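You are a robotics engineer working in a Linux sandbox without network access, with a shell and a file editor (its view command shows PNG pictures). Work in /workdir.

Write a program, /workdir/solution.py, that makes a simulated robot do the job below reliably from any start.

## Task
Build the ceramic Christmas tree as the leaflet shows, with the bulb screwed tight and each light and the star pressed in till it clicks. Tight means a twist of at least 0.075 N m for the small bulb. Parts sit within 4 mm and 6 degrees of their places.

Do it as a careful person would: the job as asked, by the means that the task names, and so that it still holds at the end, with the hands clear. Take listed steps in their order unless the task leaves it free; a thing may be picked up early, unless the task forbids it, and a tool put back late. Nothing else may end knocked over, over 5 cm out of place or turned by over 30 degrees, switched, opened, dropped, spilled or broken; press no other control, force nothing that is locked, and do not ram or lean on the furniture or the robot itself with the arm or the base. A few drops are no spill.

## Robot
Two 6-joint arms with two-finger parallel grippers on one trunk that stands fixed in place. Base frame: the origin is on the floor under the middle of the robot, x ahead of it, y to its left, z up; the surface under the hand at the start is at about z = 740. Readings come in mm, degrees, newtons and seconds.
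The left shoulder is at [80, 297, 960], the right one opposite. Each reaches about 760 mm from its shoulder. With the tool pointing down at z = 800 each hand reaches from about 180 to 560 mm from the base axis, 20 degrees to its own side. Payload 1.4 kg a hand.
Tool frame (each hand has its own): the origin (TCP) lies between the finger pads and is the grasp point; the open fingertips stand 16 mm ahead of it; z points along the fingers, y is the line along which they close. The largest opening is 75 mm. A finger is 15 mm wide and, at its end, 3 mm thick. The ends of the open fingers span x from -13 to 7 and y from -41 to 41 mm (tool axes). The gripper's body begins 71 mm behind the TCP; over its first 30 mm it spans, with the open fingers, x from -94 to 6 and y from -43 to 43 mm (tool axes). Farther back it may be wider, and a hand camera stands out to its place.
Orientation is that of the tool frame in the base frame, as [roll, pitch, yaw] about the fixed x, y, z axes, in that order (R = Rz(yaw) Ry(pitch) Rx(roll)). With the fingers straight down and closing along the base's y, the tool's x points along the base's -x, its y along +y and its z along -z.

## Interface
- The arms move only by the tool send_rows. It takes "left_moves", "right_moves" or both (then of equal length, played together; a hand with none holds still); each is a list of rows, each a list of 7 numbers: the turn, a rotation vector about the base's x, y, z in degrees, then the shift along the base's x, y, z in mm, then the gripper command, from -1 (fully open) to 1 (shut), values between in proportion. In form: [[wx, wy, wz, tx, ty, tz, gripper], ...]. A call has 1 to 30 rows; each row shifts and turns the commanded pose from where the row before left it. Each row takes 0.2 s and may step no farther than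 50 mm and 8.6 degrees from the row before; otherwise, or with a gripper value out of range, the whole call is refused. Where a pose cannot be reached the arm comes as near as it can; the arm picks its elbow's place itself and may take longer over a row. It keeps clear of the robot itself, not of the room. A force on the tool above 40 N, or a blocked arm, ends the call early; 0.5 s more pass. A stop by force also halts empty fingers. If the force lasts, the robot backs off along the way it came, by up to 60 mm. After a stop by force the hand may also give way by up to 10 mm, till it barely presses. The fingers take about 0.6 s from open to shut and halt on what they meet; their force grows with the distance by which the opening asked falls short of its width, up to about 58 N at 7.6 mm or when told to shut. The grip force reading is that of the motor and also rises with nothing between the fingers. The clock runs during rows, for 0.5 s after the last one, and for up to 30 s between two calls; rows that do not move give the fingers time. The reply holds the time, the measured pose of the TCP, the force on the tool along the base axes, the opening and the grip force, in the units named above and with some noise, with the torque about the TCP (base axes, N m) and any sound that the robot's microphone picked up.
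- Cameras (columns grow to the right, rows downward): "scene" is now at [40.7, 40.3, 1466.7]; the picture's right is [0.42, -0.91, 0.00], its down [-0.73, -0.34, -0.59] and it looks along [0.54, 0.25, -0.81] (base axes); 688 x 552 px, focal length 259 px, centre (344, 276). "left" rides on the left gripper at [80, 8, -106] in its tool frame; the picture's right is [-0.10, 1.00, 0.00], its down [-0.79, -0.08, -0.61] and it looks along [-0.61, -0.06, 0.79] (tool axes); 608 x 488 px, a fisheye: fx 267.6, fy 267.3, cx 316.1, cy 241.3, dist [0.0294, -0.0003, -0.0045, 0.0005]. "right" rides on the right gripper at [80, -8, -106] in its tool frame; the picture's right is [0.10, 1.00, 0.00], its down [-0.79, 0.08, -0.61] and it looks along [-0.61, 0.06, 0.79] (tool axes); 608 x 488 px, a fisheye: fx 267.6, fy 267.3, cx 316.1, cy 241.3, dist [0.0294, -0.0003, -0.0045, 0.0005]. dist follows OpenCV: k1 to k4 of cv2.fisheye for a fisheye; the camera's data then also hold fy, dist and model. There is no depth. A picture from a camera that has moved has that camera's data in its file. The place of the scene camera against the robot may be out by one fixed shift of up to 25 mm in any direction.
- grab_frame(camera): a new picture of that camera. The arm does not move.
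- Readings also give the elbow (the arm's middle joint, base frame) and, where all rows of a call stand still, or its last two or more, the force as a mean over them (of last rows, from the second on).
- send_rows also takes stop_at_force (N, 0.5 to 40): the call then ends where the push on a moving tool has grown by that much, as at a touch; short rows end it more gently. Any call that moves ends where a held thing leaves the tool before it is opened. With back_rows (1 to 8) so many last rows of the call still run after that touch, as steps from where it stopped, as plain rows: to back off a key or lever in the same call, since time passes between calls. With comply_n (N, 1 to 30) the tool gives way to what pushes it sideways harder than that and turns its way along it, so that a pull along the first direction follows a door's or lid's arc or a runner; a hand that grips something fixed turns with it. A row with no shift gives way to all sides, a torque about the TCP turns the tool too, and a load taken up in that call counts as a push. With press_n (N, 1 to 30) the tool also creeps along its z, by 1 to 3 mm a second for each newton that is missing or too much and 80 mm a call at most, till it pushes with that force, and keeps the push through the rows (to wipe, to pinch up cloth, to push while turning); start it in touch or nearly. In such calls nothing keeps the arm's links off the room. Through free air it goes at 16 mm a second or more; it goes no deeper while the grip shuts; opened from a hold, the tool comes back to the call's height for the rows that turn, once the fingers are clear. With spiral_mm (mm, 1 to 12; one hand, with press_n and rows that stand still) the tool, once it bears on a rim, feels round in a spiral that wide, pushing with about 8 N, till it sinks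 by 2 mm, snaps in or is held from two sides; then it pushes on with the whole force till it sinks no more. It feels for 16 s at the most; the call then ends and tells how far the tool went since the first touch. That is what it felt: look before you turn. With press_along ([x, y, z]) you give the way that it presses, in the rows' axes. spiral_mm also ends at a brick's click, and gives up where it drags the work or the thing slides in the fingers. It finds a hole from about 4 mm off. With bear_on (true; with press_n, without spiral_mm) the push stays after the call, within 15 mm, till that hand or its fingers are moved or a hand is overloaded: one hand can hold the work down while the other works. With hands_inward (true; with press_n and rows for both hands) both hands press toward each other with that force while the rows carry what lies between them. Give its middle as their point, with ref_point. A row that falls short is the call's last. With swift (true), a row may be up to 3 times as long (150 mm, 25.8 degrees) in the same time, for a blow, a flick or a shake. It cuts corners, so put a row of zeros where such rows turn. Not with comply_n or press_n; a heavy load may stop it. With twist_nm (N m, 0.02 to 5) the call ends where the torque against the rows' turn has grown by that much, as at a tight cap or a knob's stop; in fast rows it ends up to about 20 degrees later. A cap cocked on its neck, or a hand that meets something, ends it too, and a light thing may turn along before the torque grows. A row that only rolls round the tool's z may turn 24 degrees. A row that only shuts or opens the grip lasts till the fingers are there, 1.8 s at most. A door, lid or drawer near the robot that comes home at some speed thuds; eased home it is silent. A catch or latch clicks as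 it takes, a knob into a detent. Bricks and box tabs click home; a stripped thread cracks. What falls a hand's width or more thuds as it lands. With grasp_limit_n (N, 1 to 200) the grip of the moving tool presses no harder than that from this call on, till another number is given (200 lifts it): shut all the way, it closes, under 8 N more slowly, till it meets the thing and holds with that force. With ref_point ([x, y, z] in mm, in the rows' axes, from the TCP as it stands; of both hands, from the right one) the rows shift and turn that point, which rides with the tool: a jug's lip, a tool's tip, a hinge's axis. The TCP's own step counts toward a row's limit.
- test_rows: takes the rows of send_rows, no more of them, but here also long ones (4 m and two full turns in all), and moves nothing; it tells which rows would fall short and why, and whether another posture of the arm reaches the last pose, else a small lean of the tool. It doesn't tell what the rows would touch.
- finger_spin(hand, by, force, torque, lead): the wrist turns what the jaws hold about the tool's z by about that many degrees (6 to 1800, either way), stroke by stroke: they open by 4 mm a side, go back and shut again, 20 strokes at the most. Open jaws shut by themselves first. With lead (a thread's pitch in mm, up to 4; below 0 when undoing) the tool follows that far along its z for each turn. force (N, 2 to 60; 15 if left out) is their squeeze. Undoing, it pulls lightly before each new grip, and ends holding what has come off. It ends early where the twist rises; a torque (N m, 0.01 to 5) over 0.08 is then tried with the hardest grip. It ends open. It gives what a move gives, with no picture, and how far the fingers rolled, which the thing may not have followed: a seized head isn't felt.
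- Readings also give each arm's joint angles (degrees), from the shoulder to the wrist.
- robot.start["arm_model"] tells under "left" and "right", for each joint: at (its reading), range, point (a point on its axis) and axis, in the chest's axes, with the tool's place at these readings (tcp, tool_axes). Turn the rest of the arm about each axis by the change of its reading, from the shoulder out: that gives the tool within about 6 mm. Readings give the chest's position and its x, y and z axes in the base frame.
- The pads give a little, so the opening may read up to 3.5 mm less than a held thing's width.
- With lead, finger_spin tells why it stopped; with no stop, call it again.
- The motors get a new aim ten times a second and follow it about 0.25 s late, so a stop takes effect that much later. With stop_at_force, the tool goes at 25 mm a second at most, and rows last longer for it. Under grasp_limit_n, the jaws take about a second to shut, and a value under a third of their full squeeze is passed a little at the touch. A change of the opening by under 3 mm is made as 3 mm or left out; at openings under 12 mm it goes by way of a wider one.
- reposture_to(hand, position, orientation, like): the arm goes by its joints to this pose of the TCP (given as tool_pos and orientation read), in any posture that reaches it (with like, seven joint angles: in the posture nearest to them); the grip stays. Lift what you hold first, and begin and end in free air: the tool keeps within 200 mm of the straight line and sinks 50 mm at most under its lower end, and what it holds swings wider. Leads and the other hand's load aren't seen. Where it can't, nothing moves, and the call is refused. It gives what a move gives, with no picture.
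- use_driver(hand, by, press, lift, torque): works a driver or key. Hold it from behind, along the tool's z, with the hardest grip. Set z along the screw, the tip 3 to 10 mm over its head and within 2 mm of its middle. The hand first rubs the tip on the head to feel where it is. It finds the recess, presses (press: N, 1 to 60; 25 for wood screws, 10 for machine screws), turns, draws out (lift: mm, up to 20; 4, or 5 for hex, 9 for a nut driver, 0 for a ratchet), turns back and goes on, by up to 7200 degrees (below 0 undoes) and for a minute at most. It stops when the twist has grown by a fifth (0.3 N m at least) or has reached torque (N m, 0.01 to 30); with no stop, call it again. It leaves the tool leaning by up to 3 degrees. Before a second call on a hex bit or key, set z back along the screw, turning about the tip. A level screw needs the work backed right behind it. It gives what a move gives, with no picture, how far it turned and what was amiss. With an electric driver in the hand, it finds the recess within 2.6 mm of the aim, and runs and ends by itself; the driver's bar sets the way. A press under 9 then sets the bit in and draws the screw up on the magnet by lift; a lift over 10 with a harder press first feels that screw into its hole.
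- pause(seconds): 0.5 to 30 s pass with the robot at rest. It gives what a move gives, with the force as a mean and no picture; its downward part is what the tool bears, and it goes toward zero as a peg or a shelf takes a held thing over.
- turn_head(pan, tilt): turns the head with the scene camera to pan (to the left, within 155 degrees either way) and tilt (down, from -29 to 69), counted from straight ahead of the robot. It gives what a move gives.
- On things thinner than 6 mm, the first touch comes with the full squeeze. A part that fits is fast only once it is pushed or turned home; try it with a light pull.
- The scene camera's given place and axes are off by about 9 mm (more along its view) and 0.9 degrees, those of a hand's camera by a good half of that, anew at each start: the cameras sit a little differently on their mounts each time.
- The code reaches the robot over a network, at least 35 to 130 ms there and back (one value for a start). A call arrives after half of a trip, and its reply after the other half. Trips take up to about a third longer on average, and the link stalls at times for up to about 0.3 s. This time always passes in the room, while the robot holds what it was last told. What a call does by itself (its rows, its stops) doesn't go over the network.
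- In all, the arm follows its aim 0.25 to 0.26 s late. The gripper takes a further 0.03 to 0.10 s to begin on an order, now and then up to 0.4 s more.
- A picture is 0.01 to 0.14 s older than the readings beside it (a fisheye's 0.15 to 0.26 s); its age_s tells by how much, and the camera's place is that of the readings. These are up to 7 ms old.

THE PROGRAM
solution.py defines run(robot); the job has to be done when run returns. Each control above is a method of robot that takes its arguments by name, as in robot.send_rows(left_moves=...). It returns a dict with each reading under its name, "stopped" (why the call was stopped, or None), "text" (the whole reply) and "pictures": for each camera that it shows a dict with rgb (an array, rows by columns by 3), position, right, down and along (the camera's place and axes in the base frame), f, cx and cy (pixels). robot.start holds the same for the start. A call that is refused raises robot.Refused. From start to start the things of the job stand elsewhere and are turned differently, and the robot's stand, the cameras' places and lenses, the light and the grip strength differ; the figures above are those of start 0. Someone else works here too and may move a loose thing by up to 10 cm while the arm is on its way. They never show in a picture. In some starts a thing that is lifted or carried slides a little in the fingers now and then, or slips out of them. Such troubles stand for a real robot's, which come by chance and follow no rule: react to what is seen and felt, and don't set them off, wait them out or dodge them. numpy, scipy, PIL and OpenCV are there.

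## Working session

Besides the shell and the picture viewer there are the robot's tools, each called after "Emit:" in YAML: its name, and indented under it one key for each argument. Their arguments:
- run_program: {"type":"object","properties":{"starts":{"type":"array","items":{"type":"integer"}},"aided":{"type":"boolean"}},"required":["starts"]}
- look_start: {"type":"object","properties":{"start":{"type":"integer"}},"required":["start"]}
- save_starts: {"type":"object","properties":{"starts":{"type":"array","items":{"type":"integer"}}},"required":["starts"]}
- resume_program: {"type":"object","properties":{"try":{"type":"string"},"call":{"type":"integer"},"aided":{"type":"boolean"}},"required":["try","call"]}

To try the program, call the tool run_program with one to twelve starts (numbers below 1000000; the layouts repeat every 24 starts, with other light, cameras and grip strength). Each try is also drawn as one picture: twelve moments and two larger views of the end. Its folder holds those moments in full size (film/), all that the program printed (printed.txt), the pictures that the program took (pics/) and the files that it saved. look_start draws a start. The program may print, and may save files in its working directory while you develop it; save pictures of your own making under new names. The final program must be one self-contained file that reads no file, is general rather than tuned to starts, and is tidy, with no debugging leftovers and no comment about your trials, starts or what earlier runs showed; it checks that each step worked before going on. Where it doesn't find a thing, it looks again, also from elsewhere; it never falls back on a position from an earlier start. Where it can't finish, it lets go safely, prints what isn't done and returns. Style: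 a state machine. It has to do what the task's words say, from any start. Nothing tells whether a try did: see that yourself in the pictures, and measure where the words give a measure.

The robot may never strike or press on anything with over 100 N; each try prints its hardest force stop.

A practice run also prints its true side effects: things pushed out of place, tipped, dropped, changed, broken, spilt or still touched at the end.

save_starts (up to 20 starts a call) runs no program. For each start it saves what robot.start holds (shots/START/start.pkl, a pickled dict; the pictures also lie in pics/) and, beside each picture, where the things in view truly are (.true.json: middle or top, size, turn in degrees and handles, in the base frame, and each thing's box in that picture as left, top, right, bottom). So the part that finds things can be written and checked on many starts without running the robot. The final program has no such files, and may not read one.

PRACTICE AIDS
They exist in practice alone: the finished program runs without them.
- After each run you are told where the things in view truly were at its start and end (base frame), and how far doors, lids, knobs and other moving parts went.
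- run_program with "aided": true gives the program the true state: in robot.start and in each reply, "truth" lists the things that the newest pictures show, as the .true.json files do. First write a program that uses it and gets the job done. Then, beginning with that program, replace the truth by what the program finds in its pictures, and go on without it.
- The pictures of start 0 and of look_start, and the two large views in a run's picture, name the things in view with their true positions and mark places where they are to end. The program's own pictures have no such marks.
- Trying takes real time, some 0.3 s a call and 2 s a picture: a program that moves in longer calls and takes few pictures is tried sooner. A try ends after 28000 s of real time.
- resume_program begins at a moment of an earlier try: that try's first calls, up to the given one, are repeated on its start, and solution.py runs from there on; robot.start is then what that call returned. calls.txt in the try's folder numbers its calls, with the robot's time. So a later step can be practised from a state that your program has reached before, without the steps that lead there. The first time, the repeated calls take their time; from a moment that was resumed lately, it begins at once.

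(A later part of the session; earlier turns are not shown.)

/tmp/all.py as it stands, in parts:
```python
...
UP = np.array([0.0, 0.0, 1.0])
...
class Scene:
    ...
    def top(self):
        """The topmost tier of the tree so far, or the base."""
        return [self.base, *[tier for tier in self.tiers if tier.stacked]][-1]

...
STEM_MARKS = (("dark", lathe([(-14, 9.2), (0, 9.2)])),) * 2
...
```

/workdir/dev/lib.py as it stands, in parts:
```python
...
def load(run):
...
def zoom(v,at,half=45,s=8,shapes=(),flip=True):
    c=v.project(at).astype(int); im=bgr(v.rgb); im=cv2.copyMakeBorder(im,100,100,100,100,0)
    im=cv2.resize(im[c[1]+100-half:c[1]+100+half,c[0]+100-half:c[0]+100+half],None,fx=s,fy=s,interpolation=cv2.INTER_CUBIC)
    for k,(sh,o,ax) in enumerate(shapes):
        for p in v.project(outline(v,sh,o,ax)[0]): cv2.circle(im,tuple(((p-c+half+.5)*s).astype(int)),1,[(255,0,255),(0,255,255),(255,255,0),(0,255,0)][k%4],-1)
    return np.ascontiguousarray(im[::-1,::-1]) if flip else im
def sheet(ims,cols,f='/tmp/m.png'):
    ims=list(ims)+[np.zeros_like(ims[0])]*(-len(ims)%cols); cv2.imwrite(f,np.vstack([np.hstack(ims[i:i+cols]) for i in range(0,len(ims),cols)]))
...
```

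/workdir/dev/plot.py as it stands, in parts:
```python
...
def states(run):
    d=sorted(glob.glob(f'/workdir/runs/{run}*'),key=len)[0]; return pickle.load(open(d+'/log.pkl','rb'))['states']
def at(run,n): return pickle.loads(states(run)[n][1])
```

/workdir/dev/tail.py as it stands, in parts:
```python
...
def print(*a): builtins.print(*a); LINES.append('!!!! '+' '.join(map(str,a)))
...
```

```bash
cd /workdir/dev; cat tail.py; cat lib.py; sed -n 1,60p plot.py; ls ../runs | tail -14; ls *.py
```

```text
import pickle, time, traceback, base64
np.set_printoptions(precision=1,suppress=True,linewidth=170)
class Counter:
    def __init__(s,robot,n): s.r=robot; s.n=n; s.Refused=robot.Refused; s.start=robot.start; s.last=robot.start
    def __getattr__(s,k):
        f=getattr(s.r,k)
        def g(**a):
            s.n+=1; t0=time.time(); r=f(**a); s.last=r; T=BOX.setdefault('T',{}).setdefault(k,[0,0]); T[0]+=1; T[1]+=round(time.time()-t0,1)
            if r.get('truth'): TRUTH[:]=r['truth'] if isinstance(r['truth'],list) else r['truth'].get('things',[])
            t=[l for l in r['text'].split('\n') if not l.startswith(('left_','right_','chest','head','time_s','left joints','right joints','stopped in','stops so far','taken'))]
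            if t: say('   TEXT',' | '.join(t)[:260])
            return r
        return g
TRUTH=[]; VIEWS=[]; LINES=[]; BOX={}
def say(*a,loud=False):
    line='%4d '%BOX['c'].n+' '.join(str(np.round(x,1)) if isinstance(x,(float,np.floating)) else str(x) for x in a); LINES.append(line)
    if loud: builtins.print(line)
_look=Rig.look
def look(s,arm):
    v=_look(s,arm); VIEWS.append(dict(n=BOX['c'].n+1,arm=arm.name,bent=v.bent,cal=arm.calibration.copy(),gains=arm.gains,truth=list(TRUTH),state=BOX.get('state'))); return v
Rig.look=look
def freeze(b):
    r=b.rig.robot; b.rig.robot=None; s=pickle.dumps(b); b.rig.robot=r; return s
def run(robot):
    state='calibrate'; BOX['c']=c=Counter(robot,RESUME[0] if 'RESUME' in globals() else 0); t0=time.time(); STATES={}
    if 'RESUME' in globals():
        import io
        class U(pickle.Unpickler):
            def find_class(s,m,n): return globals()[n] if n in('Builder','Rig','Arm','Scene','Tier','Piece','Push','Grasp','View','Obstacles','Hands','Planner','Box') else super().find_class(m,n)
        b=U(io.BytesIO(base64.b64decode(RESUME[2]))).load(); b.rig.robot=c; state=RESUME[1]
    else: b=Builder(c)
    BOX['b']=b
    try:
        while state:
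            BOX['state']=state
            try: STATES[c.n]=(state,freeze(b))
            except Exception as e: say('freeze',e)
            say('==',state,'t',c.last.get('time_s'),'real',round(time.time()-t0))
            if 'STOP' in globals() and STOP(b,state): break
            state=b.step(state) if hasattr(b,'step') else getattr(b,state)()
    except Exception: say(traceback.format_exc()[-900:].replace('^','').replace('~',''),loud=True)
    finally:
        STATES['end']=STATES[c.n]=(state,freeze(b)) if c.n not in STATES else STATES[c.n]; STATES['end']=(state,freeze(b)); say('end',state,'real',round(time.time()-t0),{k:(v[0],round(v[1])) for k,v in BOX.get('T',{}).items()},loud=True)
        pickle.dump(dict(views=VIEWS,states=STATES),open('log.pkl','wb')); open('log.txt','w').write('\n'.join(LINES)+'\n')
View.__getstate__=lambda s:{k:v for k,v in s.__dict__.items() if k!='rgb'}
def trace(cls,name,fmt):
    f=getattr(cls,name)
    def g(*a,**k):
        try: r=f(*a,**k)
        except Trouble: say('  '+name,'FAILED',BOX.pop('s','')); raise
        say('  '+name,fmt(r,*a,**k)); return r
    setattr(cls,name,g)
def near_truth(word,at,n=1):
    c=sorted([t for t in TRUTH if word in t['name']],key=lambda t:np.linalg.norm(np.array(t['centre'])-at))[:n]
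    return [(t['centre'],t['yaw'],t['tilt'],t['foot_top_z']) for t in c]
trace(Rig,'jaws',lambda r,s,a,g,*x:'%s %g -> %.1f (%.0f N) F %s'%(a.name[0],g,r,BOX['c'].last[a.name+'_finger_force'],a.force))
trace(Hands,'lift',lambda r,s,a,*x:'%s gap %.1f F %s'%(a.name[0],a.gap,a.force))
trace(Rig,'descend',lambda r,s,a,p,R,*x,**k:'%s at %s err %s F %s'%(a.name[0],p,a.pose()[0]-p,a.force))
trace(Rig,'drive',lambda r,s,a,p,st,*x:'%s %s %g at %s F %s %s'%(a.name[0],st[-1][0],st[-1][1],a.where(p),a.force,near_truth(a.held.name.split()[0],a.where(p)) if a.held else ''))
trace(Rig,'reset',lambda r,s,a:'%s %s'%(a.name[0],a.aim-a.q))
trace(Hands,'stand',lambda r,s,f,*x:'%s high %.1f'%(f,r))
_sight=sight
def sight(v,c,sh,o,*a):
    r=_sight(v,c,sh,o,*a); BOX.setdefault('s',[]).append('%s %s %.2f'%(c[0],r[0]-o,r[1])); return r
def _off(r,s):
    t=' | '.join(BOX.pop('s')); return 'miss %s mouth %s  %s'%(r@turn([0,0,BOX['b'].station+180]),s.near_mouth,t)
trace(Guide,'offset',_off)
trace(Guide,'depth',lambda r,*a:'%.1f %s'%(r,BOX.pop('s')))
_hang=Hands.check_hang
def check_hang(s):
    a=s.left.held_at.copy(); _hang(s); say('  hang',s.left.pose()[1]@(s.left.held_at-a))
Hands.check_hang=check_hang
trace(Hands,'screw',lambda r,s,t:'%s %s'%(t,r))
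_fa=find_again
def find_again(v,sc,t):
    a,y=t.middle,t.yaw; r=_fa(v,sc,t); say('  again',t.name,r,t.middle,'d',t.middle-a,'yaw',t.yaw,round(t.yaw-y,1),near_truth(t.name.split()[0],t.middle)); return r
_take=Hands.take
def take(s,t,g,**k): say(' take',t.name,t.middle,g.arm.name,round(g.yaw),g.pitch,g.gap); return _take(s,t,g,**k)
Hands.take=take
import builtins
def print(*a): builtins.print(*a); LINES.append('!!!! '+' '.join(map(str,a)))
for _c in (Builder,Rig,Arm,Scene,Tier,Piece,View,Obstacles,Hands,Planner,Grasp,Push,Box):
    import sys,types
    _m=sys.modules.setdefault('sol',types.ModuleType('sol')); setattr(_m,_c.__name__,_c); _c.__module__='sol'
Tier.__setstate__=lambda s,d: s.__dict__.update({'level': d['seat'] if d['stacked'] else TABLE, 'width': 2*d['collar'], **d})
Piece.__setstate__=lambda s,d: s.__dict__.update({"whole": FORMS.get(d["kind"], FORMS["light"])[0], **d})
import glob,pickle,json,os,sys
exec(compile(''.join(open(f).read() for f in sorted(glob.glob('/workdir/dev/src/*.py'))),'/tmp/all.py','exec'))
open('/tmp/all.py','w').write(''.join(open(f).read() for f in sorted(glob.glob('/workdir/dev/src/*.py'))))
np.set_printoptions(precision=2,suppress=True,linewidth=170)
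CAL0={'left':[-0.22,0.84,-0.24,-3.9,-0.55,-0.45,0.97,0.64,0.39,-0.63,-0.07,-0.81,-16.36,1.22,0.88,0.07,-1.37],'right':[0.41,0.12,0.08,-1.53,1.58,-1.09,2.38,-1.28,-10.33,-0.41,-0.26,1.34,-7.46,2.03,-1.23,0.03,-1.17]}
def start(i): return pickle.load(open(f'/workdir/shots/{i}/start.pkl','rb'))
def picture(f):
    d=json.load(open(f[:-4]+'.json')); d['rgb']=cv2.imread(f)[...,::-1].copy(); return d
def arm0(name,st=0,cal=None):
    A=Arm(name,start(st)); A.calibration=np.array((cal or CAL0)[name]); return A
def views(run,cal=None,st=0):
    """View for every hand picture of an XRig run, with its log entry"""
    log=[e for e in pickle.load(open(f'/workdir/runs/{run}/log.pkl','rb')) if 'pic' in e]
    fs=[f for f in sorted(glob.glob(f'/workdir/runs/{run}/pics/*.png')) if not os.path.basename(f).startswith('000')]
    fs=fs[len(fs)-len(log):]; out={}; A={n:arm0(n,st,cal) for n in('left','right')}
    for f,e in zip(fs,log):
        if e['pic']=='scene': continue
        a=A[e['pic']]; k=int(e['pic']=='right'); a.q=e['q'][k]; a.drift=e['drift'][k]
        v=View(picture(f),a); v.e=e; v.f=f; out[os.path.basename(f)[:-4]]=v
    return out
def loose_view(f,a):
    p=picture(f); Rt=picture_axes(p)@a.lens_axes.T; at=np.array(p['position'])-Rt@a.lens_at
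    a.q=a.inverse(at,Rt,a.home)[0]; a.drift=np.zeros(6); v=View(p,a); v.f=f; return v
def loose_views(run,cal=None,st=0):
    A={n:arm0(n,st,cal) for n in('left','right')}
    for n in A: View(start(st)['pictures'][n],A[n])
    return {os.path.basename(f)[:-4]:loose_view(f,A[f[:-4].split('_')[-1]]) for f in sorted(glob.glob(f'/workdir/runs/{run}/pics/*.png')) if 'scene' not in f}
import types,io
_m=sys.modules.setdefault('sol',types.ModuleType('sol'))
for _c in (Builder,Rig,Arm,Scene,Tier,Piece,View,Obstacles,Hands,Planner,Grasp,Push): setattr(_m,_c.__name__,_c); _c.__module__='sol'
def load(run):
    d=sorted(glob.glob(f'/workdir/runs/{run}*'),key=len)[0]; L=pickle.load(open(d+'/log.pkl','rb')); b=pickle.loads(L['states']['end'][1])
    fs=[f for f in sorted(glob.glob(d+'/pics/*.png'),key=lambda f:int(os.path.basename(f).split('_')[0])) if 'scene' not in f and not os.path.basename(f).startswith('000')]
    fs=fs[len(fs)-len(L['views']):]
    class Lazy:
        def __len__(s): return len(fs)
        def __getitem__(s,i):
            if isinstance(i,slice): return [s[k] for k in range(len(fs))[i]]
            e=L['views'][i]; a=getattr(b,e['arm']); v=View(picture(fs[i]),a); v.bent=e['bent']; v.place(); v.e=e; v.f=fs[i]; v.n=e['n']; return v
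        def at(s,n): return s[[e['n'] for e in L['views']].index(n)]
        def log(s,n): return s.at(n+1)
        entries=L['views']
    return b,Lazy(),L['states']
def truth(st):
    T=[]
    for f in glob.glob(f'/workdir/shots/{st%24}/pics/*.true.json'):
        d=json.load(open(f))
        for t in (d['things'] if isinstance(d,dict) else d):
            if not any(t['centre']==u['centre'] for u in T): T.append(t)
    return T
def bgr(im): return np.ascontiguousarray(im[...,::-1].clip(0,255).astype(np.uint8))
def zoom(v,at,half=45,s=8,shapes=(),flip=True):
    c=v.project(at).astype(int); im=bgr(v.rgb); im=cv2.copyMakeBorder(im,100,100,100,100,0)
    im=cv2.resize(im[c[1]+100-half:c[1]+100+half,c[0]+100-half:c[0]+100+half],None,fx=s,fy=s,interpolation=cv2.INTER_CUBIC)
    for k,(sh,o,ax) in enumerate(shapes):
        for p in v.project(outline(v,sh,o,ax)[0]): cv2.circle(im,tuple(((p-c+half+.5)*s).astype(int)),1,[(255,0,255),(0,255,255),(255,255,0),(0,255,0)][k%4],-1)
    return np.ascontiguousarray(im[::-1,::-1]) if flip else im
def sheet(ims,cols,f='/tmp/m.png'):
    ims=list(ims)+[np.zeros_like(ims[0])]*(-len(ims)%cols); cv2.imwrite(f,np.vstack([np.hstack(ims[i:i+cols]) for i in range(0,len(ims),cols)]))
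Tier.__setstate__=lambda s,d: s.__dict__.update({'level': d['seat'] if d['stacked'] else TABLE, 'width': 2*d['collar'], **d})
Piece.__setstate__=lambda s,d: s.__dict__.update({"whole": FORMS.get(d["kind"], FORMS["light"])[0], **d})
def _sc(s,d):
    s.__dict__.update(d)
    if s.leaflet is not None and not isinstance(s.leaflet,Box): s.leaflet=Box(*s.leaflet,0.35)
    s.__dict__.setdefault('board_was',s.board)
Scene.__setstate__=_sc
Box.__module__='sol'; _m.Box=Box
from lib import *
def why(arm,pose,gap,ob,rise=45):
    p,R=pose; h=arm.hand(p+4*UP,R,gap); h[2*len(FINGER):,3]+=6; low=arm.solve(p,R,spare=4); high=None if low is None else arm.solve(p+rise*UP,R,low,spare=4)
    return round(ob.room(h),1), low is not None, high is not None and (round(ob.room(arm.body(high,gap))),round(ob.room(arm.body(low)[-6:])))
def plot(sc,site=None,k=.45,title=''):
    im=np.full((int(750*k),int(1400*k),3),230,np.uint8); f=lambda p:(int((950-p[1])*k),int((900-p[0])*k))
    for t in [sc.base,*sc.tiers]:
        if t.foot is not None: cv2.circle(im,f(t.foot),int((t.ring+(7 if t.count else -6))*k),(0,120,0) if t.count else (120,120,120),2)
    if site is not None: cv2.circle(im,f(site),int(96*k),(255,0,255),1)
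    for top,yaw,half,_ in sc.obstacles().boxes: cv2.polylines(im,[np.array([f(np.array(top)+turn([0,0,yaw])@[half[0]*i,half[1]*j,0]) for i,j in((1,1),(1,-1),(-1,-1),(-1,1))])],True,(0,80,160))
    for i,p in enumerate(sc.pieces):
        c=dict(red=(0,0,255),yellow=(0,190,220),blue=(255,0,0),bulb=(90,90,90),star=(0,140,255))[p.kind]
        cv2.line(im,f(p.foot),f(p.foot+p.length*p.axes[:,2]),c,4); cv2.circle(im,f(p.foot),2,(0,0,0),-1); cv2.putText(im,str(i),f(p.middle+[-25,-10,0]),0,.35,(0,0,0))
    cv2.putText(im,title,(5,15),0,.5,(0,0,0)); return im
def states(run):
    d=sorted(glob.glob(f'/workdir/runs/{run}*'),key=len)[0]; return pickle.load(open(d+'/log.pkl','rb'))['states']
def at(run,n): return pickle.loads(states(run)[n][1])
047_start210
047_start211
048_start212
048_start213
048_start214
048_start215
048_start216
048_start217
048_start218
048_start219
048_start220
048_start221
048_start222
048_start223
aims.py
cal6.py
calib1.py
calib2.py
calib3.py
calib4.py
calib5.py
cam.py
dead.py
drawlib.py
dry.py
e.py
exlib.py
far.py
guides.py
ins.py
kin.py
lib.py
looks.py
looks2.py
mock.py
mont.py
plot.py
resume.py
scenes.py
slips.py
sub.py
t.py
t1.py
t2.py
t_ba.py
t_ba0.py
t_cal.py
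t_clear.py
t_find.py
t_p.py
t_p2.py
tail.py
takes.py
tilts.py
truecam.py
vis.py
xhead.py
xlib.py
```

```bash
cd /workdir/dev; cat > t.py <<'E'
from plot import *
for st in (214,218,212):
    S=states(f'048_start{st}')
    print(st)
    ks=[k for k in S if k!='end']
    for k in ks:
        if S[k][0] in('star','inspect','stack','recover') or (S[k][0]=='light' and k%3==0):
            b=pickle.loads(S[k][1]); print(k,S[k][0][:5],'R+',b.right.lag[1],'R-',b.right.lag[-1],'| L+',b.left.lag[1],'L-',b.left.lag[-1])
E
python3 t.py | cut -c1-200 | head -70
```

```text
214
149 recov R+ [0.05 0.2  0.15 0.45 0.45 0.45] R- [-0.05 -0.2  -0.15 -0.45 -0.45 -0.45] | L+ [0.05 0.2  0.15 0.45 0.45 0.45] L- [-0.05 -0.2  -0.15 -0.45 -0.45 -0.45]
319 stack R+ [ 0.05  0.39 -0.08  0.45  0.49  0.57] R- [-0.05 -0.2  -0.15 -0.67 -0.45 -0.45] | L+ [ 0.03  0.26 -0.06  0.45  0.58  0.6 ] L- [-0.05 -0.2  -0.15 -0.3  -0.45 -0.45]
423 light R+ [ 0.2   0.26 -0.16  0.45  0.6   0.52] R- [-0.05 -0.2  -0.15 -0.54 -0.45 -0.45] | L+ [0.   0.24 0.18 0.45 0.46 0.46] L- [-0.05 -0.2  -0.15 -0.78 -0.45 -0.45]
591 stack R+ [ 0.24  0.46 -0.25  0.45  0.6   0.46] R- [-0.05 -0.2  -0.15 -0.73 -0.45 -0.45] | L+ [-0.05  0.28  0.22  0.45  0.5   0.58] L- [-0.05 -0.2  -0.15 -0.82 -0.45 -0.45]
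618 light R+ [ 0.24  0.46 -0.25  0.45  0.6   0.46] R- [-0.05 -0.2  -0.15 -0.73 -0.45 -0.45] | L+ [-0.    0.2   0.3   0.45  0.46  0.7 ] L- [-0.05 -0.2  -0.15 -0.97 -0.45 -0.45]
729 light R+ [ 0.15  0.53 -0.5   0.45  0.69  0.42] R- [-0.05 -0.2  -0.15 -0.37 -0.45 -0.45] | L+ [0.1  0.27 0.07 0.45 0.64 0.75] L- [-0.05 -0.2  -0.15 -0.69 -0.45 -0.45]
780 light R+ [ 0.16  0.61 -0.68  0.45  0.71  0.44] R- [-0.05 -0.2  -0.15 -0.2  -0.45 -0.45] | L+ [0.14 0.23 0.17 0.45 0.69 0.85] L- [-0.05 -0.2  -0.15 -0.73 -0.45 -0.45]
804 recov R+ [ 0.19  0.66 -0.78  0.45  0.79  0.42] R- [-0.05 -0.2  -0.15 -0.14 -0.45 -0.45] | L+ [0.14 0.23 0.17 0.45 0.69 0.85] L- [-0.05 -0.2  -0.15 -0.73 -0.45 -0.45]
850 stack R+ [ 0.19  0.66 -0.78  0.45  0.79  0.42] R- [-0.05 -0.2  -0.15 -0.14 -0.45 -0.45] | L+ [0.04 0.28 0.2  0.45 0.5  0.53] L- [-0.05 -0.2  -0.11 -0.49 -0.45 -0.45]
924 light R+ [-0.    0.36 -0.23  0.45  0.48  0.49] R- [-0.05 -0.2  -0.15 -0.57 -0.45 -0.45] | L+ [-0.18  0.1   0.17  0.45  0.38  0.4 ] L- [-0.05 -0.2  -0.11 -0.56 -0.45 -0.45]
969 light R+ [ 0.02  0.44 -0.22  0.45  0.52  0.53] R- [-0.05 -0.2  -0.15 -0.59 -0.45 -0.45] | L+ [-0.21 -0.    0.29  0.45  0.35  0.4 ] L- [-0.05 -0.2  -0.11 -0.65 -0.45 -0.45]
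987 recov R+ [ 0.02  0.39 -0.11  0.45  0.5   0.6 ] R- [-0.05 -0.2  -0.15 -0.67 -0.45 -0.45] | L+ [-0.21 -0.    0.29  0.45  0.35  0.4 ] L- [-0.05 -0.2  -0.11 -0.65 -0.45 -0.45]
1071 light R+ [0.05 0.34 0.04 0.45 0.58 0.69] R- [-0.05 -0.2  -0.15 -0.84 -0.45 -0.45] | L+ [-0.07 -0.11  0.31  0.45  0.42  0.44] L- [-0.05 -0.2  -0.11 -0.6  -0.45 -0.45]
1109 star R+ [0.1  0.31 0.27 0.45 0.5  0.53] R- [-0.05 -0.2  -0.15 -1.05 -0.45 -0.45] | L+ [-0.07 -0.11  0.31  0.45  0.42  0.44] L- [-0.05 -0.2  -0.11 -0.6  -0.45 -0.45]
1146 recov R+ [0.12 0.31 1.35 0.45 0.63 0.54] R- [-0.05 -0.99 -0.15 -1.67 -0.45 -0.45] | L+ [-0.07 -0.11  0.31  0.45  0.42  0.44] L- [-0.05 -0.2  -0.11 -0.6  -0.45 -0.45]
1181 star R+ [0.12 0.31 1.35 0.45 0.63 0.54] R- [-0.05 -0.99 -0.15 -1.67 -0.45 -0.45] | L+ [-0.07 -0.11  0.31  0.45  0.42  0.44] L- [-0.05 -0.2  -0.11 -0.6  -0.45 -0.45]
1200 recov R+ [0.12 0.31 1.35 0.45 0.63 0.54] R- [-0.05 -0.99 -0.15 -1.67 -0.45 -0.45] | L+ [-0.07 -0.11  0.31  0.45  0.42  0.44] L- [-0.05 -0.2  -0.11 -0.6  -0.45 -0.45]
1234 star R+ [0.12 0.31 1.35 0.45 0.63 0.54] R- [-0.05 -0.99 -0.15 -1.67 -0.45 -0.45] | L+ [-0.07 -0.11  0.31  0.45  0.42  0.44] L- [-0.05 -0.2  -0.11 -0.6  -0.45 -0.45]
1250 recov R+ [0.12 0.31 1.35 0.45 0.63 0.54] R- [-0.05 -0.99 -0.15 -1.67 -0.45 -0.45] | L+ [-0.07 -0.11  0.31  0.45  0.42  0.44] L- [-0.05 -0.2  -0.11 -0.6  -0.45 -0.45]
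218
234 stack R+ [0.16 0.01 0.52 0.45 0.61 0.66] R- [-0.05 -0.2  -0.15 -1.02 -0.45 -0.45] | L+ [ 0.01  0.45 -0.22  0.45  0.44  0.51] L- [-0.05 -0.2  -0.15 -0.24 -0.45 -0.45]
274 recov R+ [0.16 0.01 0.52 0.45 0.61 0.66] R- [-0.05 -0.2  -0.15 -1.02 -0.45 -0.45] | L+ [-0.02  0.32 -0.08  0.45  0.39  0.5 ] L- [-0.05 -0.2  -0.15 -0.46 -0.45 -0.45]
312 light R+ [0.16 0.01 0.52 0.45 0.61 0.66] R- [-0.05 -0.2  -0.15 -1.02 -0.45 -0.45] | L+ [-0.01  0.24  0.13  0.45  0.4   0.54] L- [-0.05 -0.2  -0.15 -0.69 -0.45 -0.45]
447 light R+ [0.05 0.08 0.55 0.45 0.44 0.57] R- [-0.05 -0.2  -0.15 -0.98 -0.45 -0.45] | L+ [ 0.05  0.36 -0.12  0.45  0.53  0.5 ] L- [-0.05 -0.2  -0.15 -0.35 -0.45 -0.45]
537 light R+ [0.06 0.02 0.71 0.45 0.42 0.42] R- [-0.05 -0.2  -0.15 -1.23 -0.45 -0.45] | L+ [0.16 0.29 0.07 0.45 0.7  0.49] L- [-0.05 -0.2  -0.15 -0.46 -0.45 -0.45]
565 stack R+ [-0.    0.19  0.37  0.45  0.49  0.42] R- [-0.05 -0.2  -0.15 -1.06 -0.45 -0.45] | L+ [0.16 0.29 0.07 0.45 0.7  0.49] L- [-0.05 -0.2  -0.15 -0.46 -0.45 -0.45]
591 light R+ [-0.    0.19  0.37  0.45  0.49  0.42] R- [-0.05 -0.2  -0.15 -1.06 -0.45 -0.45] | L+ [0.16 0.15 0.11 0.45 0.54 0.4 ] L- [-0.05 -0.2  -0.15 -0.61 -0.45 -0.45]
714 light R+ [0.05 0.1  0.56 0.45 0.47 0.52] R- [-0.05 -0.2  -0.15 -1.21 -0.45 -0.45] | L+ [ 0.18  0.47 -0.11  0.45  0.67  0.46] L- [-0.05 -0.2  -0.15 -0.55 -0.45 -0.45]
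781 recov R+ [0.12 0.11 0.66 0.45 0.78 0.68] R- [-0.05 -0.2  -0.15 -1.42 -0.45 -0.45] | L+ [ 0.2   0.62 -0.28  0.45  0.74  0.38] L- [-0.05 -0.2  -0.15 -0.53 -0.45 -0.45]
827 stack R+ [0.12 0.11 0.66 0.45 0.78 0.68] R- [-0.05 -0.2  -0.15 -1.42 -0.45 -0.45] | L+ [ 0.04  0.4  -0.28  0.11  0.45  0.47] L- [-0.05 -0.2  -0.02 -0.61 -0.45 -0.45]
864 light R+ [0.12 0.11 0.66 0.45 0.78 0.68] R- [-0.05 -0.2  -0.15 -1.42 -0.45 -0.45] | L+ [ 0.07 -0.1   0.39  0.11  0.42  0.59] L- [-0.05 -0.2  -0.02 -0.85 -0.45 -0.45]
1023 star R+ [0.12 0.14 0.29 0.45 0.53 0.63] R- [-0.05 -0.2  -0.15 -0.8  -0.45 -0.45] | L+ [ 0.06  0.08 -0.07  0.11  0.45  0.63] L- [-0.05 -0.38 -0.02 -0.36 -0.45 -0.45]
1080 inspe R+ [-0.11  0.14 -0.21  0.45  0.19  0.61] R- [-0.05 -0.28 -0.15 -0.39 -0.45 -0.45] | L+ [ 0.06  0.08 -0.07  0.11  0.45  0.63] L- [-0.05 -0.38 -0.02 -0.36 -0.45 -0.45]
212
79 recov R+ [0.05 0.2  0.15 0.45 0.45 0.45] R- [-0.05 -0.2  -0.15 -0.45 -0.45 -0.45] | L+ [0.05 0.2  0.15 0.45 0.45 0.45] L- [-0.05 -0.2  -0.15 -0.45 -0.45 -0.45]
214 stack R+ [0.04 0.16 0.14 0.45 0.39 0.42] R- [-0.05 -0.2  -0.15 -0.54 -0.45 -0.45] | L+ [0.03 0.22 0.17 0.45 0.42 0.51] L- [-0.05 -0.2  -0.15 -0.5  -0.45 -0.45]
483 stack R+ [ 0.21 -0.    0.02  0.45  0.47  0.36] R- [-0.05 -0.2  -0.15 -0.34 -0.45 -0.45] | L+ [-0.    0.2   0.18  0.45  0.34  0.48] L- [-0.05 -0.2  -0.15 -0.65 -0.45 -0.45]
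553 recov R+ [ 0.24  0.11 -0.3   0.45  0.53  0.36] R- [-0.05 -0.2  -0.15 -0.04 -0.45 -0.45] | L+ [-0.08  0.16  0.18  0.45  0.27  0.53] L- [-0.05 -0.2  -0.15 -0.52 -0.45 -0.45]
599 recov R+ [ 0.24  0.11 -0.3   0.45  0.53  0.36] R- [-0.05 -0.2  -0.15 -0.04 -0.45 -0.45] | L+ [-0.02  0.21  0.2   0.45  0.34  0.48] L- [-0.05 -0.2  -0.15 -0.57 -0.45 -0.45]
634 recov R+ [ 0.24  0.11 -0.3   0.45  0.53  0.36] R- [-0.05 -0.2  -0.15 -0.04 -0.45 -0.45] | L+ [-0.01  0.18  0.15  0.45  0.36  0.56] L- [-0.05 -0.2  -0.15 -0.49 -0.45 -0.45]
679 recov R+ [ 0.24  0.11 -0.3   0.45  0.53  0.36] R- [-0.05 -0.2  -0.15 -0.04 -0.45 -0.45] | L+ [-0.02  0.19  0.07  0.45  0.38  0.53] L- [-0.05 -0.2  -0.15 -0.44 -0.45 -0.45]
771 light R+ [ 0.04  0.29 -0.01  0.45  0.44  0.46] R- [-0.05 -0.2  -0.15 -0.57 -0.45 -0.45] | L+ [-0.    0.15  0.11  0.45  0.34  0.51] L- [-0.05 -0.2  -0.15 -0.44 -0.45 -0.45]
879 stack R+ [0.13 0.48 0.02 0.45 0.48 0.67] R- [-0.05 -0.2  -0.15 -0.92 -0.45 -0.45] | L+ [0.09 0.04 0.19 0.45 0.53 0.63] L- [-0.05 -0.2  -0.15 -0.46 -0.45 -0.45]
1074 star R+ [0.11 0.17 0.42 0.45 0.27 0.74] R- [-0.05 -0.2  -0.15 -1.27 -0.45 -0.45] | L+ [ 0.05  0.   -0.02  0.45  0.59  0.56] L- [-0.05 -0.19 -0.15 -0.4  -0.45 -0.45]
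1109 inspe R+ [0.13 0.17 0.69 0.45 0.22 0.76] R- [-0.05 -0.54 -0.15 -1.43 -0.45 -0.45] | L+ [ 0.05  0.   -0.02  0.45  0.59  0.56] L- [-0.05 -0.19 -0.15 -0.4  -0.45 -0.45]
```

```bash
cd /workdir/runs; for s in 218; do awk '/== star/{f=1} f' 048_start$s/log.txt | grep -v TEXT | cut -c1-190 | head -70; done
```

```text
1023 == star t 2036.4 real 5867
1024   jaws l 75 -> 75.0 (0 N) F [-1.9 -0.1 -1. ]
1026   again small tier True [483.8 189.2 959.1] d [-1.3 -0.1 -1.1] yaw 48.4 -1.1 [([475.0, 194.0, 926.0], 139.0, 0, [885.0, 967.0])]
1027   jaws l 75 -> 75.0 (0 N) F [ 1.9 -0.2  0.8]
1029  take star [541.9  41.4 783.9] right 86 55 40
1030   jaws r 50 -> 50.5 (0 N) F [ 1.4  1.4 -0.8]
1032   again star True [542.3  40.5 784.3] d [-0.3  0.3  0.4] yaw 85.6 0.0 []
1033   jaws r 40 -> 40.5 (0 N) F [-2.7 -0.6  0. ]
1034   descend r at [541.8  32.3 790.1] err [-0.7  1.9  0.3] F [-0.6 -0.2  1.6]
1035   jaws r 0 -> 7.4 (56 N) F [0.1 0.5 0.7]
1036   lift r gap 7.4 F [-0.4  0.5 -1. ]
1037   jaws l 75 -> 75.0 (0 N) F [ 0.  -0.1  1.5]
1042   offset miss [ -0.4   4.9 -20. ] mouth [480.4 190.9 968.1]  y [-0.3  0.3  0.4] 0.98 | d [-1.1 -1.4  1.4] 0.80 | d [-2.3  3.1  2.5] 0.80 | d [-0.2 -0.  -0.4] 0.82 | y [-0.2  0.4  0.6] 0
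1043   descend r at [ 477.1  186.8 1013.7] err [ 0.8 -0.6 -3.5] F [2.9 2.2 1. ]
1045   offset miss [0.8 1.5 2. ] mouth [480.  191.5 968.9]  d [-0.4  0.6  0.9] 0.76 | d [0.2 0.  0.2] 0.82 | y [-0.2 -0.3 -1.2] 0.82 | y [ 0.3  1.  -2.1] 0.53 | y [-0.1  0.3 -1. ] 0.62
1046   descend r at [ 475.9  187.6 1019.6] err [ 0.9 -0.2 -2.2] F [2.  3.1 1.4]
1048   offset miss [ 1.5 -0.1 -5.6] mouth [480.2 191.8 969.9]  d [0.2 0.2 1. ] 0.78 | d [-0.1 -0.1 -0. ] 0.80 | y [0.2 0.2 1. ] 0.84 | y [-0.2 -0.5  1. ] 0.57 | y [-0.1 -0.7  1.5] 1.00
1049   drive r [  0.9   0.8 -11.6] 3 at [478.4 191.4 965.5] F [0.7 0.2 6.2] []
1050   depth 1.4 ['d [ 0.8 -1.  -1.4] 0.78']
1051   drive r [  1.1   1.  -12.6] 6 at [478.2 190.4 963.2] F [-0.3 -0.8  9.5] []
1052   depth 1.5 ['d [ 0.8 -1.  -1.3] 0.78']
1053   drive r [  1.1   1.  -12.6] 0 at [481.  193.2 968.4] F [0.7 1.3 0.4] []
1054   descend r at [ 476.1  187.7 1018.7] err [ 0.2  0.5 -1.3] F [2.8 3.3 1.2]
1056   offset miss [ 1.6 -2.4 -5.5] mouth [481.4 190.9 969.9]  d [ 1.2 -0.9  0. ] 0.78 | d [ 0.1  0.1 -0.1] 0.80 | y [-0.  -0.  -0.1] 0.84 | y [ 0.2  0.7 -1.4] 0.59 | y [ 0.1 -0.5  1.5] 0.94
1057   descend r at [ 477.9  187.7 1017.8] err [-0.6  0.8 -1. ] F [2.4 3.  0.5]
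1059   offset miss [ 0.9 -1.6 -5.2] mouth [481.3 191.  970. ]  d [-0.1  0.1  0.1] 0.78 | d [-0.1 -0.  -0.1] 0.82 | y [0.  0.1 0.3] 0.85 | y [-0.1  0.9 -2.5] 0.57 | y [-0.1 -0.7  1.5] 1.00
1060   descend r at [ 479.1  187.5 1017. ] err [-1.   0.9  0.2] F [3.  3.2 0.6]
1062   offset miss [-0.8 -2.5 -5.4] mouth [482.3 190.1 969.8]  d [ 1.  -0.9 -0.2] 0.79 | d [ 0.  -0.   0.1] 0.80 | y [-0.  -0.  -0.2] 0.86 | y [ 0.8  1.1 -1.6] 0.57 | y [ 0.4 -0.1  1.1] 0.94
1063   descend r at [ 480.   186.3 1016.2] err [-1.3  1.2 -0.8] F [2.5 2.8 0.5]
1065   offset miss [-0.5 -1.7 -4.1] mouth [482.3 190.  969.4]  d [-0.  -0.1 -0.4] 0.78 | d [-0.1  0.  -0.2] 0.80 | y [0.  0.  0.2] 0.85 | y [-0.3  0.4 -1.4] 0.60 | y [ 0.3 -0.1  0.8] 1.00
1066   descend r at [ 480.6  185.5 1016.1] err [-1.8 -0.2 -0.4] F [3.8 3.  0. ]
1068   offset miss [ 1.5  1.7 -4.8] mouth [481.  190.9 969.3]  d [-1.3  0.9 -0.1] 0.78 | d [ 0.  -0.   0.2] 0.82 | y [0. 0. 0.] 0.86 | y [-0.2  0.4 -1.5] 0.56 | y [-0.  -0.4  0.9] 0.94
1069   descend r at [ 480.5  186.9 1015.7] err [-0.9  0.3 -1. ] F [ 0.8  0.4 -0.3]
1071   offset miss [-0.6  1.7 -3.6] mouth [480.5 191.4 969.5]  d [-0.5  0.4  0.2] 0.79 | d [0. 0. 0.] 0.80 | y [0.  0.  0.1] 0.87 | y [ 0.2  0.4 -0.6] 0.51 | y [-0.1 -0.4  0.9] 1.00
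1072   descend r at [ 479.6  187.4 1015.9] err [-0.   0.2 -1. ] F [2.8 2.6 1. ]
1074   offset miss [-1.2  0.6 -3.5] mouth [481.  191.1 969.7]  d [ 0.6 -0.3  0.3] 0.76 | d [ 0.  -0.   0.1] 0.80 | y [-0.   0.1  0.1] 0.88 | y [ 0.3  0.5 -0.8] 0.51 | y [ 0.2 -0.2  0.8] 1.00
1075   drive r [-0.7  0.2 -9.5] 3 at [480.5 189.  962. ] F [0.8 0.7 1.3] []
1076   depth 5.2 ['d [ 0.1 -0.5 -1.4] 0.74']
1077   drive r [ -0.5   0.4 -13.5] 16 at [478.2 185.3 949. ] F [ 2.5  3.2 14.8] []
1078   drive r [ -0.5   0.4 -13.5] 0 at [482.3 191.4 961.6] F [ 1.3  2.  -0.1] []
1079   jaws r 31.4 -> 31.5 (0 N) F [1.6 1.4 0.7]
1080 == inspect t 2096.7 real 6110
1083   jaws l 75 -> 75.0 (0 N) F [ 0.7 -0.1  0.9]
!!!! The tree is built.
1086 end None real 6130 {'send_rows': (796, 5073), 'grab_frame': (274, 662), 'finger_spin': (6, 144), 'reposture_to': (10, 9)}
```

```bash
cd /workdir/runs; awk '/== star/{f=1} f' 048_start214/log.txt | grep -v "TEXT" | cut -c1-230 | sed -n '1,200p' | grep -v "jaws l" | awk 'NR<=8 || NR>26' | head -60
```

```text
1109 == star t 2179.9 real 6489
1112   again small tier True [412.3 244.4 958.6] d [-2.3 -0.7  0.5] yaw -32.2 -0.0 [([420.0, 235.0, 926.0], -33.0, 0, [885.0, 967.0])]
1115  take star [574.2 103.5 783.9] right 73 55 40
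1116   jaws r 50 -> 49.6 (0 N) F [ 0.4  0.7 -0.3]
1118   again star True [570.8 103.6 784. ] d [-2.1  0.7  0.1] yaw 87.5 0.0 []
1119   jaws r 40 -> 39.6 (0 N) F [ 0.6 -0.3  0.8]
1120   descend r at [568.4  95.8 789.8] err [ 1.  -0.4  0.8] F [-1.  -0.4  0.9]
1121   jaws r 0 -> 7.4 (56 N) F [ 0.  -0.1  0.9]
1147   drive r [  0.6   1.1 -18.3] 0 at [406.  241.8 957.8] F [0.2 0.4 0.8] []
1148   lift r gap 7.4 F [-2.7 -2.2 -1.6]
1151   descend r at [468.4 -21.5 785.9] err [-5.4  2.2  3.6] F [-1.1 -2.2  7.3]
1152   jaws r 40 -> 40.4 (0 N) F [-1.9 -1.   0.8]
1157   reset r [ 0.1 -0.2  0.2  0.4  0.6 -0.7]
1159   reset l [-0.   0.1 -0.2  0.5  0.5  0.5]
1159 == survey t 2255.4 real 6654
1181 == choose t 2294.0 real 6716
1181 == star t 2294.0 real 6716
1184   again small tier True [413.  243.8 958.2] d [ 0.7 -0.6 -0.4] yaw -32.4 -0.2 [([421.0, 235.0, 926.0], -33.0, 0, [885.0, 967.0])]
1187  take star [459.2  -5.5 775.3] right -71 -17 24.0
1188   jaws r 50 -> 50.4 (0 N) F [-0.1 -0.4 -0.6]
1190   again star True [459.3  -7.1 775.3] d [ 0.8 -1.6  0. ] yaw -69.9 1.2 []
1191   jaws r 24 -> 24.4 (0 N) F [-0.3  0.6 -0.1]
1192   descend r at [460.9 -11.5 789.1] err [-2.3 -0.7 -6. ] F [0.1 0.4 0.6]
1193   jaws r 0 -> 7.6 (56 N) F [-1.5  0.1  1.3]
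1194   lift r gap 7.6 F [ 0.3  0.7 -0.7]
1200   offset FAILED ['d [ 0.6 -0.3  1.9] 0.80', 'd [ -7.6  -0.4 -10.2] 0.39', 'd [-0.7 -0.2 -1.3] 0.80', 'y [-0.3  0.6  1.3] 0.87', 'y [-1.4 -4.   3.6] 0.40', 'y [ 0.1 -0.4  1.6] 0.69']
!!!! star: the star and its place are not seen well enough
1200 == recover t None real 6772
1201   lift r gap 7.6 F [-0.2  0.1 -1.3]
1204   descend r at [468.2 -15.3 783.6] err [-2.9 -2.1 -2. ] F [-0.4 -1.5  5.4]
1205   jaws r 24 -> 23.6 (0 N) F [-0.5 -0.7  0.4]
1210   reset r [ 0.1 -0.3  0.3  0.2  0.4 -0.6]
1212   reset l [-0.1  0.1  0.1  0.4  0.3  0.2]
1212 == survey t 2360.9 real 6824
1234 == choose t 2397.2 real 6884
1234 == star t 2397.2 real 6884
1237   again small tier True [412.8 243.8 958.5] d [-0.2 -0.   0.3] yaw -32.8 -0.4 [([421.0, 235.0, 926.0], -33.0, 0, [885.0, 967.0])]
1240  take star [463.2 -13.2 775.3] right -70 -17 24.0
1241   jaws r 50 -> 50.4 (0 N) F [ 0.5 -1.2  0.4]
1243   again star True [463.4 -12.9 775.3] d [-0.   2.3  0. ] yaw -68.8 0.9 []
1244   jaws r 24 -> 23.6 (0 N) F [ 0.3  1.5 -0.1]
1245   descend r at [465.1 -17.3 789.1] err [-1.6 -1.1 -6.8] F [ 0.6 -0.3  1.2]
1246   jaws r 0 -> 7.6 (56 N) F [1.4 0.3 2.6]
1247   lift r gap 7.6 F [ 0.8  0.4 -1.4]
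!!!! star: a pose lies out of the right arm's reach
1250 == recover t None real 6927
1251   lift r gap 7.6 F [ 1.2  0.3 -1.1]
1253   descend r at [467.7 -15.2 782.3] err [-3.7 -2.7 -2.6] F [ 0.5 -1.7  7.2]
1254   jaws r 24 -> 24.4 (0 N) F [-1.3 -1.1  2.6]
1259   reset r [-0.1 -0.1 -0.   0.5  0.3 -0.6]
1261   reset l [ 0.1  0.  -0.   0.3  0.5  0.5]
1261 == survey t 2449.5 real 6963
1283 == choose t 2489.1 real 7029
1283 end choose real 7029 {'send_rows': (923, 5857), 'grab_frame': (336, 739), 'reposture_to': (18, 19), 'finger_spin': (6, 152)}
```

```bash
cd /workdir/dev; cat src/28_things.py | sed -n 1,170p
```

```text
# ---------------------------------------------------------------- things

BOARD_TOP = 758.4
BOARD_HOLES = np.array([(40.0 * i, -34.0 * j, 0.0) for i in range(3) for j in range(6 - i)])
BOARD_MIDDLE, BOARD_HALF = np.array([55.0, -84.0, 0.0]), np.array([85.0, 105.0])
STAR_HOLE = np.array([120.0, -34.0, 0.0])
PEG_LENGTH = 11.5
COLOURS = ("red", "yellow", "blue")
NAMES = {"bulb": "bulb", "star": "star", **{colour: colour + " light" for colour in COLOURS}}


def on_board(board, points):
    """Points given from the board's first hole, in the base frame. A board is x, y and its turn."""
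    return np.asarray(points, float) @ turn([0, 0, board[2]]).T + [board[0], board[1], BOARD_TOP]


def level_at(board, place, inset=0.0):
    """Height of what a thing lies on at a place: the board or the table."""
    local = (place - on_board(board, BOARD_MIDDLE)) @ turn([0, 0, board[2]])
    return BOARD_TOP if np.all(np.abs(local[:2]) < BOARD_HALF - inset) else TABLE


class Piece:
    """A light, the bulb or the star: the end of its peg or cap, and its axes, z toward its tip."""

    def __init__(self, kind, foot, axes):
        self.kind, self.foot, self.axes = kind, np.array(foot, float), axes
        self.view, self.score, self.part, self.quality = None, 0.0, 0.0, 0.0
        self.whole, self.end, self.length, self.radius, self.waist, self.droop = FORMS.get(kind, FORMS["light"])
        self.colour, self.end_colour = {"bulb": ("cream", "gold"), "star": ("yellow",) * 2}.get(kind, (kind,) * 2)
        self.name, self.shape, self.weight = NAMES[kind], self.whole, 0.0

    @classmethod
    def laid(cls, kind, middle, yaw, level, on_edge=False):
        """A piece that lies on a level with its tip toward yaw. The star may also rest on two of its points."""
        piece = cls(kind, middle, np.eye(3))
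        droop, height, roll = (-18.0, 16.9, 0) if on_edge else (piece.droop, piece.radius, 90)
        piece.axes = turn([0, 0, yaw]) @ turn([0, 90 + droop, 0]) @ turn([0, 0, roll])
        piece.foot = np.r_[middle[:2], level + height] - piece.waist * piece.axes[:, 2]
        return piece

    @classmethod
    def stood(cls, kind, mouth, yaw=0.0):
        """A piece that stands in a hole, which hides its peg."""
        piece = cls(kind, mouth - PEG_LENGTH * UP, turn([0, 0, yaw]))
        piece.shape = piece.whole[1:]
        return piece

    def lie_as(self, other):
        self.foot, self.axes, self.shape = other.foot, other.axes, other.shape

    @property
    def middle(self):
        return self.foot + self.waist * self.axes[:, 2]

    @property
    def lying(self):
        return bool(self.axes[2, 2] < 0.5)

    @property
    def yaw(self):
        return bearing(self.axes[:, 2 if self.lying else 0])

    @property
    def width(self):
        """Its size between the fingers: a star that lies flat is taken by two of its points."""
        return 39.0 if self.kind == "star" and abs(self.axes[2, 1]) > 0.5 else 2 * self.radius

    def grasp(self, yaw, pitch, slide=0.0):
        """Pose of the tool that takes it, slide mm toward its tip. Where it lies, the fingers go down to its level."""
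        rotation, middle = attitude(yaw, pitch), self.middle + slide * self.axes[:, 2]
        if not self.lying:
            return middle - rotation @ ([0, 0, 10] if self.kind == "star" else [0.5, 0, 14]), rotation
        position = middle - rotation @ [np.clip(pitch / 5, 0, 6), 0, 16]
        position[2] = self.middle[2] - self.radius - (FINGER[:, :3] @ rotation[2] - FINGER[:, 3]).min()
        return position + 0.8 * (pitch < -20 and middle[2] > BOARD_TOP) * UP, rotation

    def bulk(self):
        """Balls that cover it, in its own axes."""
        if self.kind == "star":
            return balls(((0, 0, 3, 3), (0, 0, 52, 5), 7), ((-16, 0, 41, 5), (16, 0, 41, 5), 5),
                         ((-10, 0, 23, 5), (10, 0, 23, 5), 2))
        return balls(((0, 0, 2, self.radius / 2), (0, 0, self.waist - 5, self.radius), 4),
                     ((0, 0, self.waist, self.radius), (0, 0, self.length - 3, self.radius / 2), 5))


# Shape, shape of the lower end, length, radius, where the fingers take it, and how far its tip hangs when it lies.
FORMS = {"light": (lathe(PEG, LIGHT_BODY), lathe(PEG, [*LIGHT_BODY[:2], (17, 5.85)]), 40.0, 5.85, 19.5, 0.0),
         "bulb": (lathe(BULB_GLASS), lathe(BULB_CAP), 51.0, 11.0, 26.0, 4.0),
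         "star": (lathe(PEG, STAR_NECK) + [star_point(72 * k) for k in range(5)], lathe(PEG, STAR_NECK),
                  56.5, 3.5, 37.0, 2.0)}


class Tier:
    """The base or a tier of the tree: the middle of its foot and its axes, x toward its first socket."""

    def __init__(self, name, colour, count, ring, mouth, height, collar, shoulder, seat, weight):
        self.kind, self.name, self.colour, self.count, self.ring, self.mouth = "tier", name, colour, count, ring, mouth
        self.height, self.collar, self.shoulder, self.seat, self.weight = height, collar, shoulder, seat, weight
        self.foot, self.axes, self.level, self.stacked, self.filled = None, np.eye(3), TABLE, False, []
        self.width = 2 * collar

    @property
    def yaw(self):
        return bearing(self.axes[:, 0])

    @property
    def middle(self):
        """Where the fingers take it."""
        return self.foot + UP * (self.height - (2 if self.collar > 10 else 5))

    @property
    def berth(self):
        """The opening with which fingers come to it and leave it where it stands in the tree."""
        return min(75, self.width + 35)

    @property
    def clearance(self):
        """From how high it has to come down on its seat: the lowest tier passes over the bulb."""
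        return 75 if self.colour == COLOURS[0] else 42

    def grasp(self, yaw, pitch, slide=0.0):
        """Pose of the tool that takes it, slide mm higher. Fingers that reach far out take it with their ends."""
        rotation = attitude(yaw, pitch)
        return self.middle + slide * UP - rotation @ (PAD + [0, 0, 4 * (pitch > 70)]), rotation

    def at(self, place, sockets=1):
        """A copy that stands in the tree at a place with all its lights; with more sockets it covers any turn."""
        ghost = copy.copy(self)
        ghost.foot, ghost.count = np.r_[place[:2], self.seat], self.count * sockets
        ghost.filled = range(ghost.count)
        return ghost

    def mouths(self):
        """Mouths of the sockets, in its own axes."""
        return np.array([self.ring * heading(360 * k / self.count) + self.mouth * UP for k in range(self.count)])

    def socket(self, number):
        """Where the mouth of a socket lies."""
        return self.foot + self.axes @ self.mouths()[number]

    def fittings(self):
        """Balls that cover the sockets and the lights in them, in its own axes."""
        rows = [[*(mouth + rise * UP), radius] for k, mouth in enumerate(self.mouths())
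                for rise, radius in [(-6, 9)] + [(4, 6), (12, 6), (19, 5), (25, 3.5)] * (k in self.filled)]
        return np.array(rows).reshape(-1, 4)

    def bulk(self):
        rim = [[*((self.ring - 18) * heading(a) + 12 * UP), 12] for a in range(0, 360, 20)]
        return np.vstack([rim, [0, 0, 15, 15], self.fittings()])

    def distance(self, points):
        """About how far points lie from its body and collar."""
        r, z = np.hypot(*(points - self.foot)[:, :2].T), points[:, 2] - self.foot[2]
        wide, narrow, low, high = self.ring - 6, self.shoulder, 24, self.height - (13 if self.collar > 10 else 22)
        slope = ((r - wide) * (high - low) + (z - low) * (wide - narrow)) / np.hypot(high - low, wide - narrow)
        body = np.maximum(np.maximum(r - wide, z - high), slope)
        return np.maximum(np.minimum(body, np.maximum(r - self.collar, z - self.height)), -z)


class Scene:
    """What is known to stand on the table."""

    def __init__(self):
        self.board, self.board_was, self.leaflet, self.extent, self.pieces = None, None, None, None, []
        self.base = Tier("base", None, 0, 78.0, 0.0, 47.0, 27.0, 52.0, TABLE, 10.0)
        self.tiers = [Tier("large tier", "red", 6, 89.0, 23.2, 72.0, 25.0, 39.0, 775.0, 4.3),
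                      Tier("middle tier", "yellow", 5, 67.0, 22.7, 66.0, 17.0, 31.0, 833.0, 2.5),
```

```bash
cd /workdir/dev; cat > t.py <<'E'
from plot import *
b,V,S=load('048_start214')
print([ (e['n'],e['arm']) for e in V.entries if 1190<e['n']<1203], [ (e['n'],e['arm']) for e in V.entries if 1121<e['n']<1132])
ims=[]
bb=at('048_start214',1181); mouth=bb.scene.top.foot+bb.scene.top.height*UP; print(mouth)
for n in [e['n'] for e in V.entries if 1195<e['n']<1203]+[e['n'] for e in V.entries if 1121<e['n']<1132][:3]:
    v=V.at(n); print(n,v.e['arm'],v.tool_at,v.bent)
    ims.append(zoom(v,mouth+15*UP,70,3,[(STEM_MARKS[0][1],mouth,np.eye(3))]))
sheet(ims,3)
E
python3 t.py
```

```text
[(1191, 'right'), (1198, 'left'), (1200, 'right'), (1201, 'left')] [(1126, 'left'), (1128, 'right'), (1129, 'left'), (1131, 'right')]
[412.29 244.41 963.63]
1198 left [ 333.2   288.48 1040.26] [-10.45 -27.46 120.73  43.24  58.25 -30.03]
1200 right [ 412.07  238.87 1027.24] [54.99 56.16 26.08 43.24 89.67 -3.78]
1201 left [ 333.89  288.78 1041.47] [-10.5  -27.24 120.33  43.43  58.21 -30.07]
1126 left [ 333.28  289.13 1040.  ] [-10.78 -27.24 120.61  43.43  57.84 -30.38]
1128 right [ 408.88  238.04 1027.69] [55.22 56.21 25.46 44.36 89.84 -3.79]
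1129 left [ 333.29  289.13 1040.29] [-10.78 -27.26 120.58  43.44  57.85 -30.36]
```

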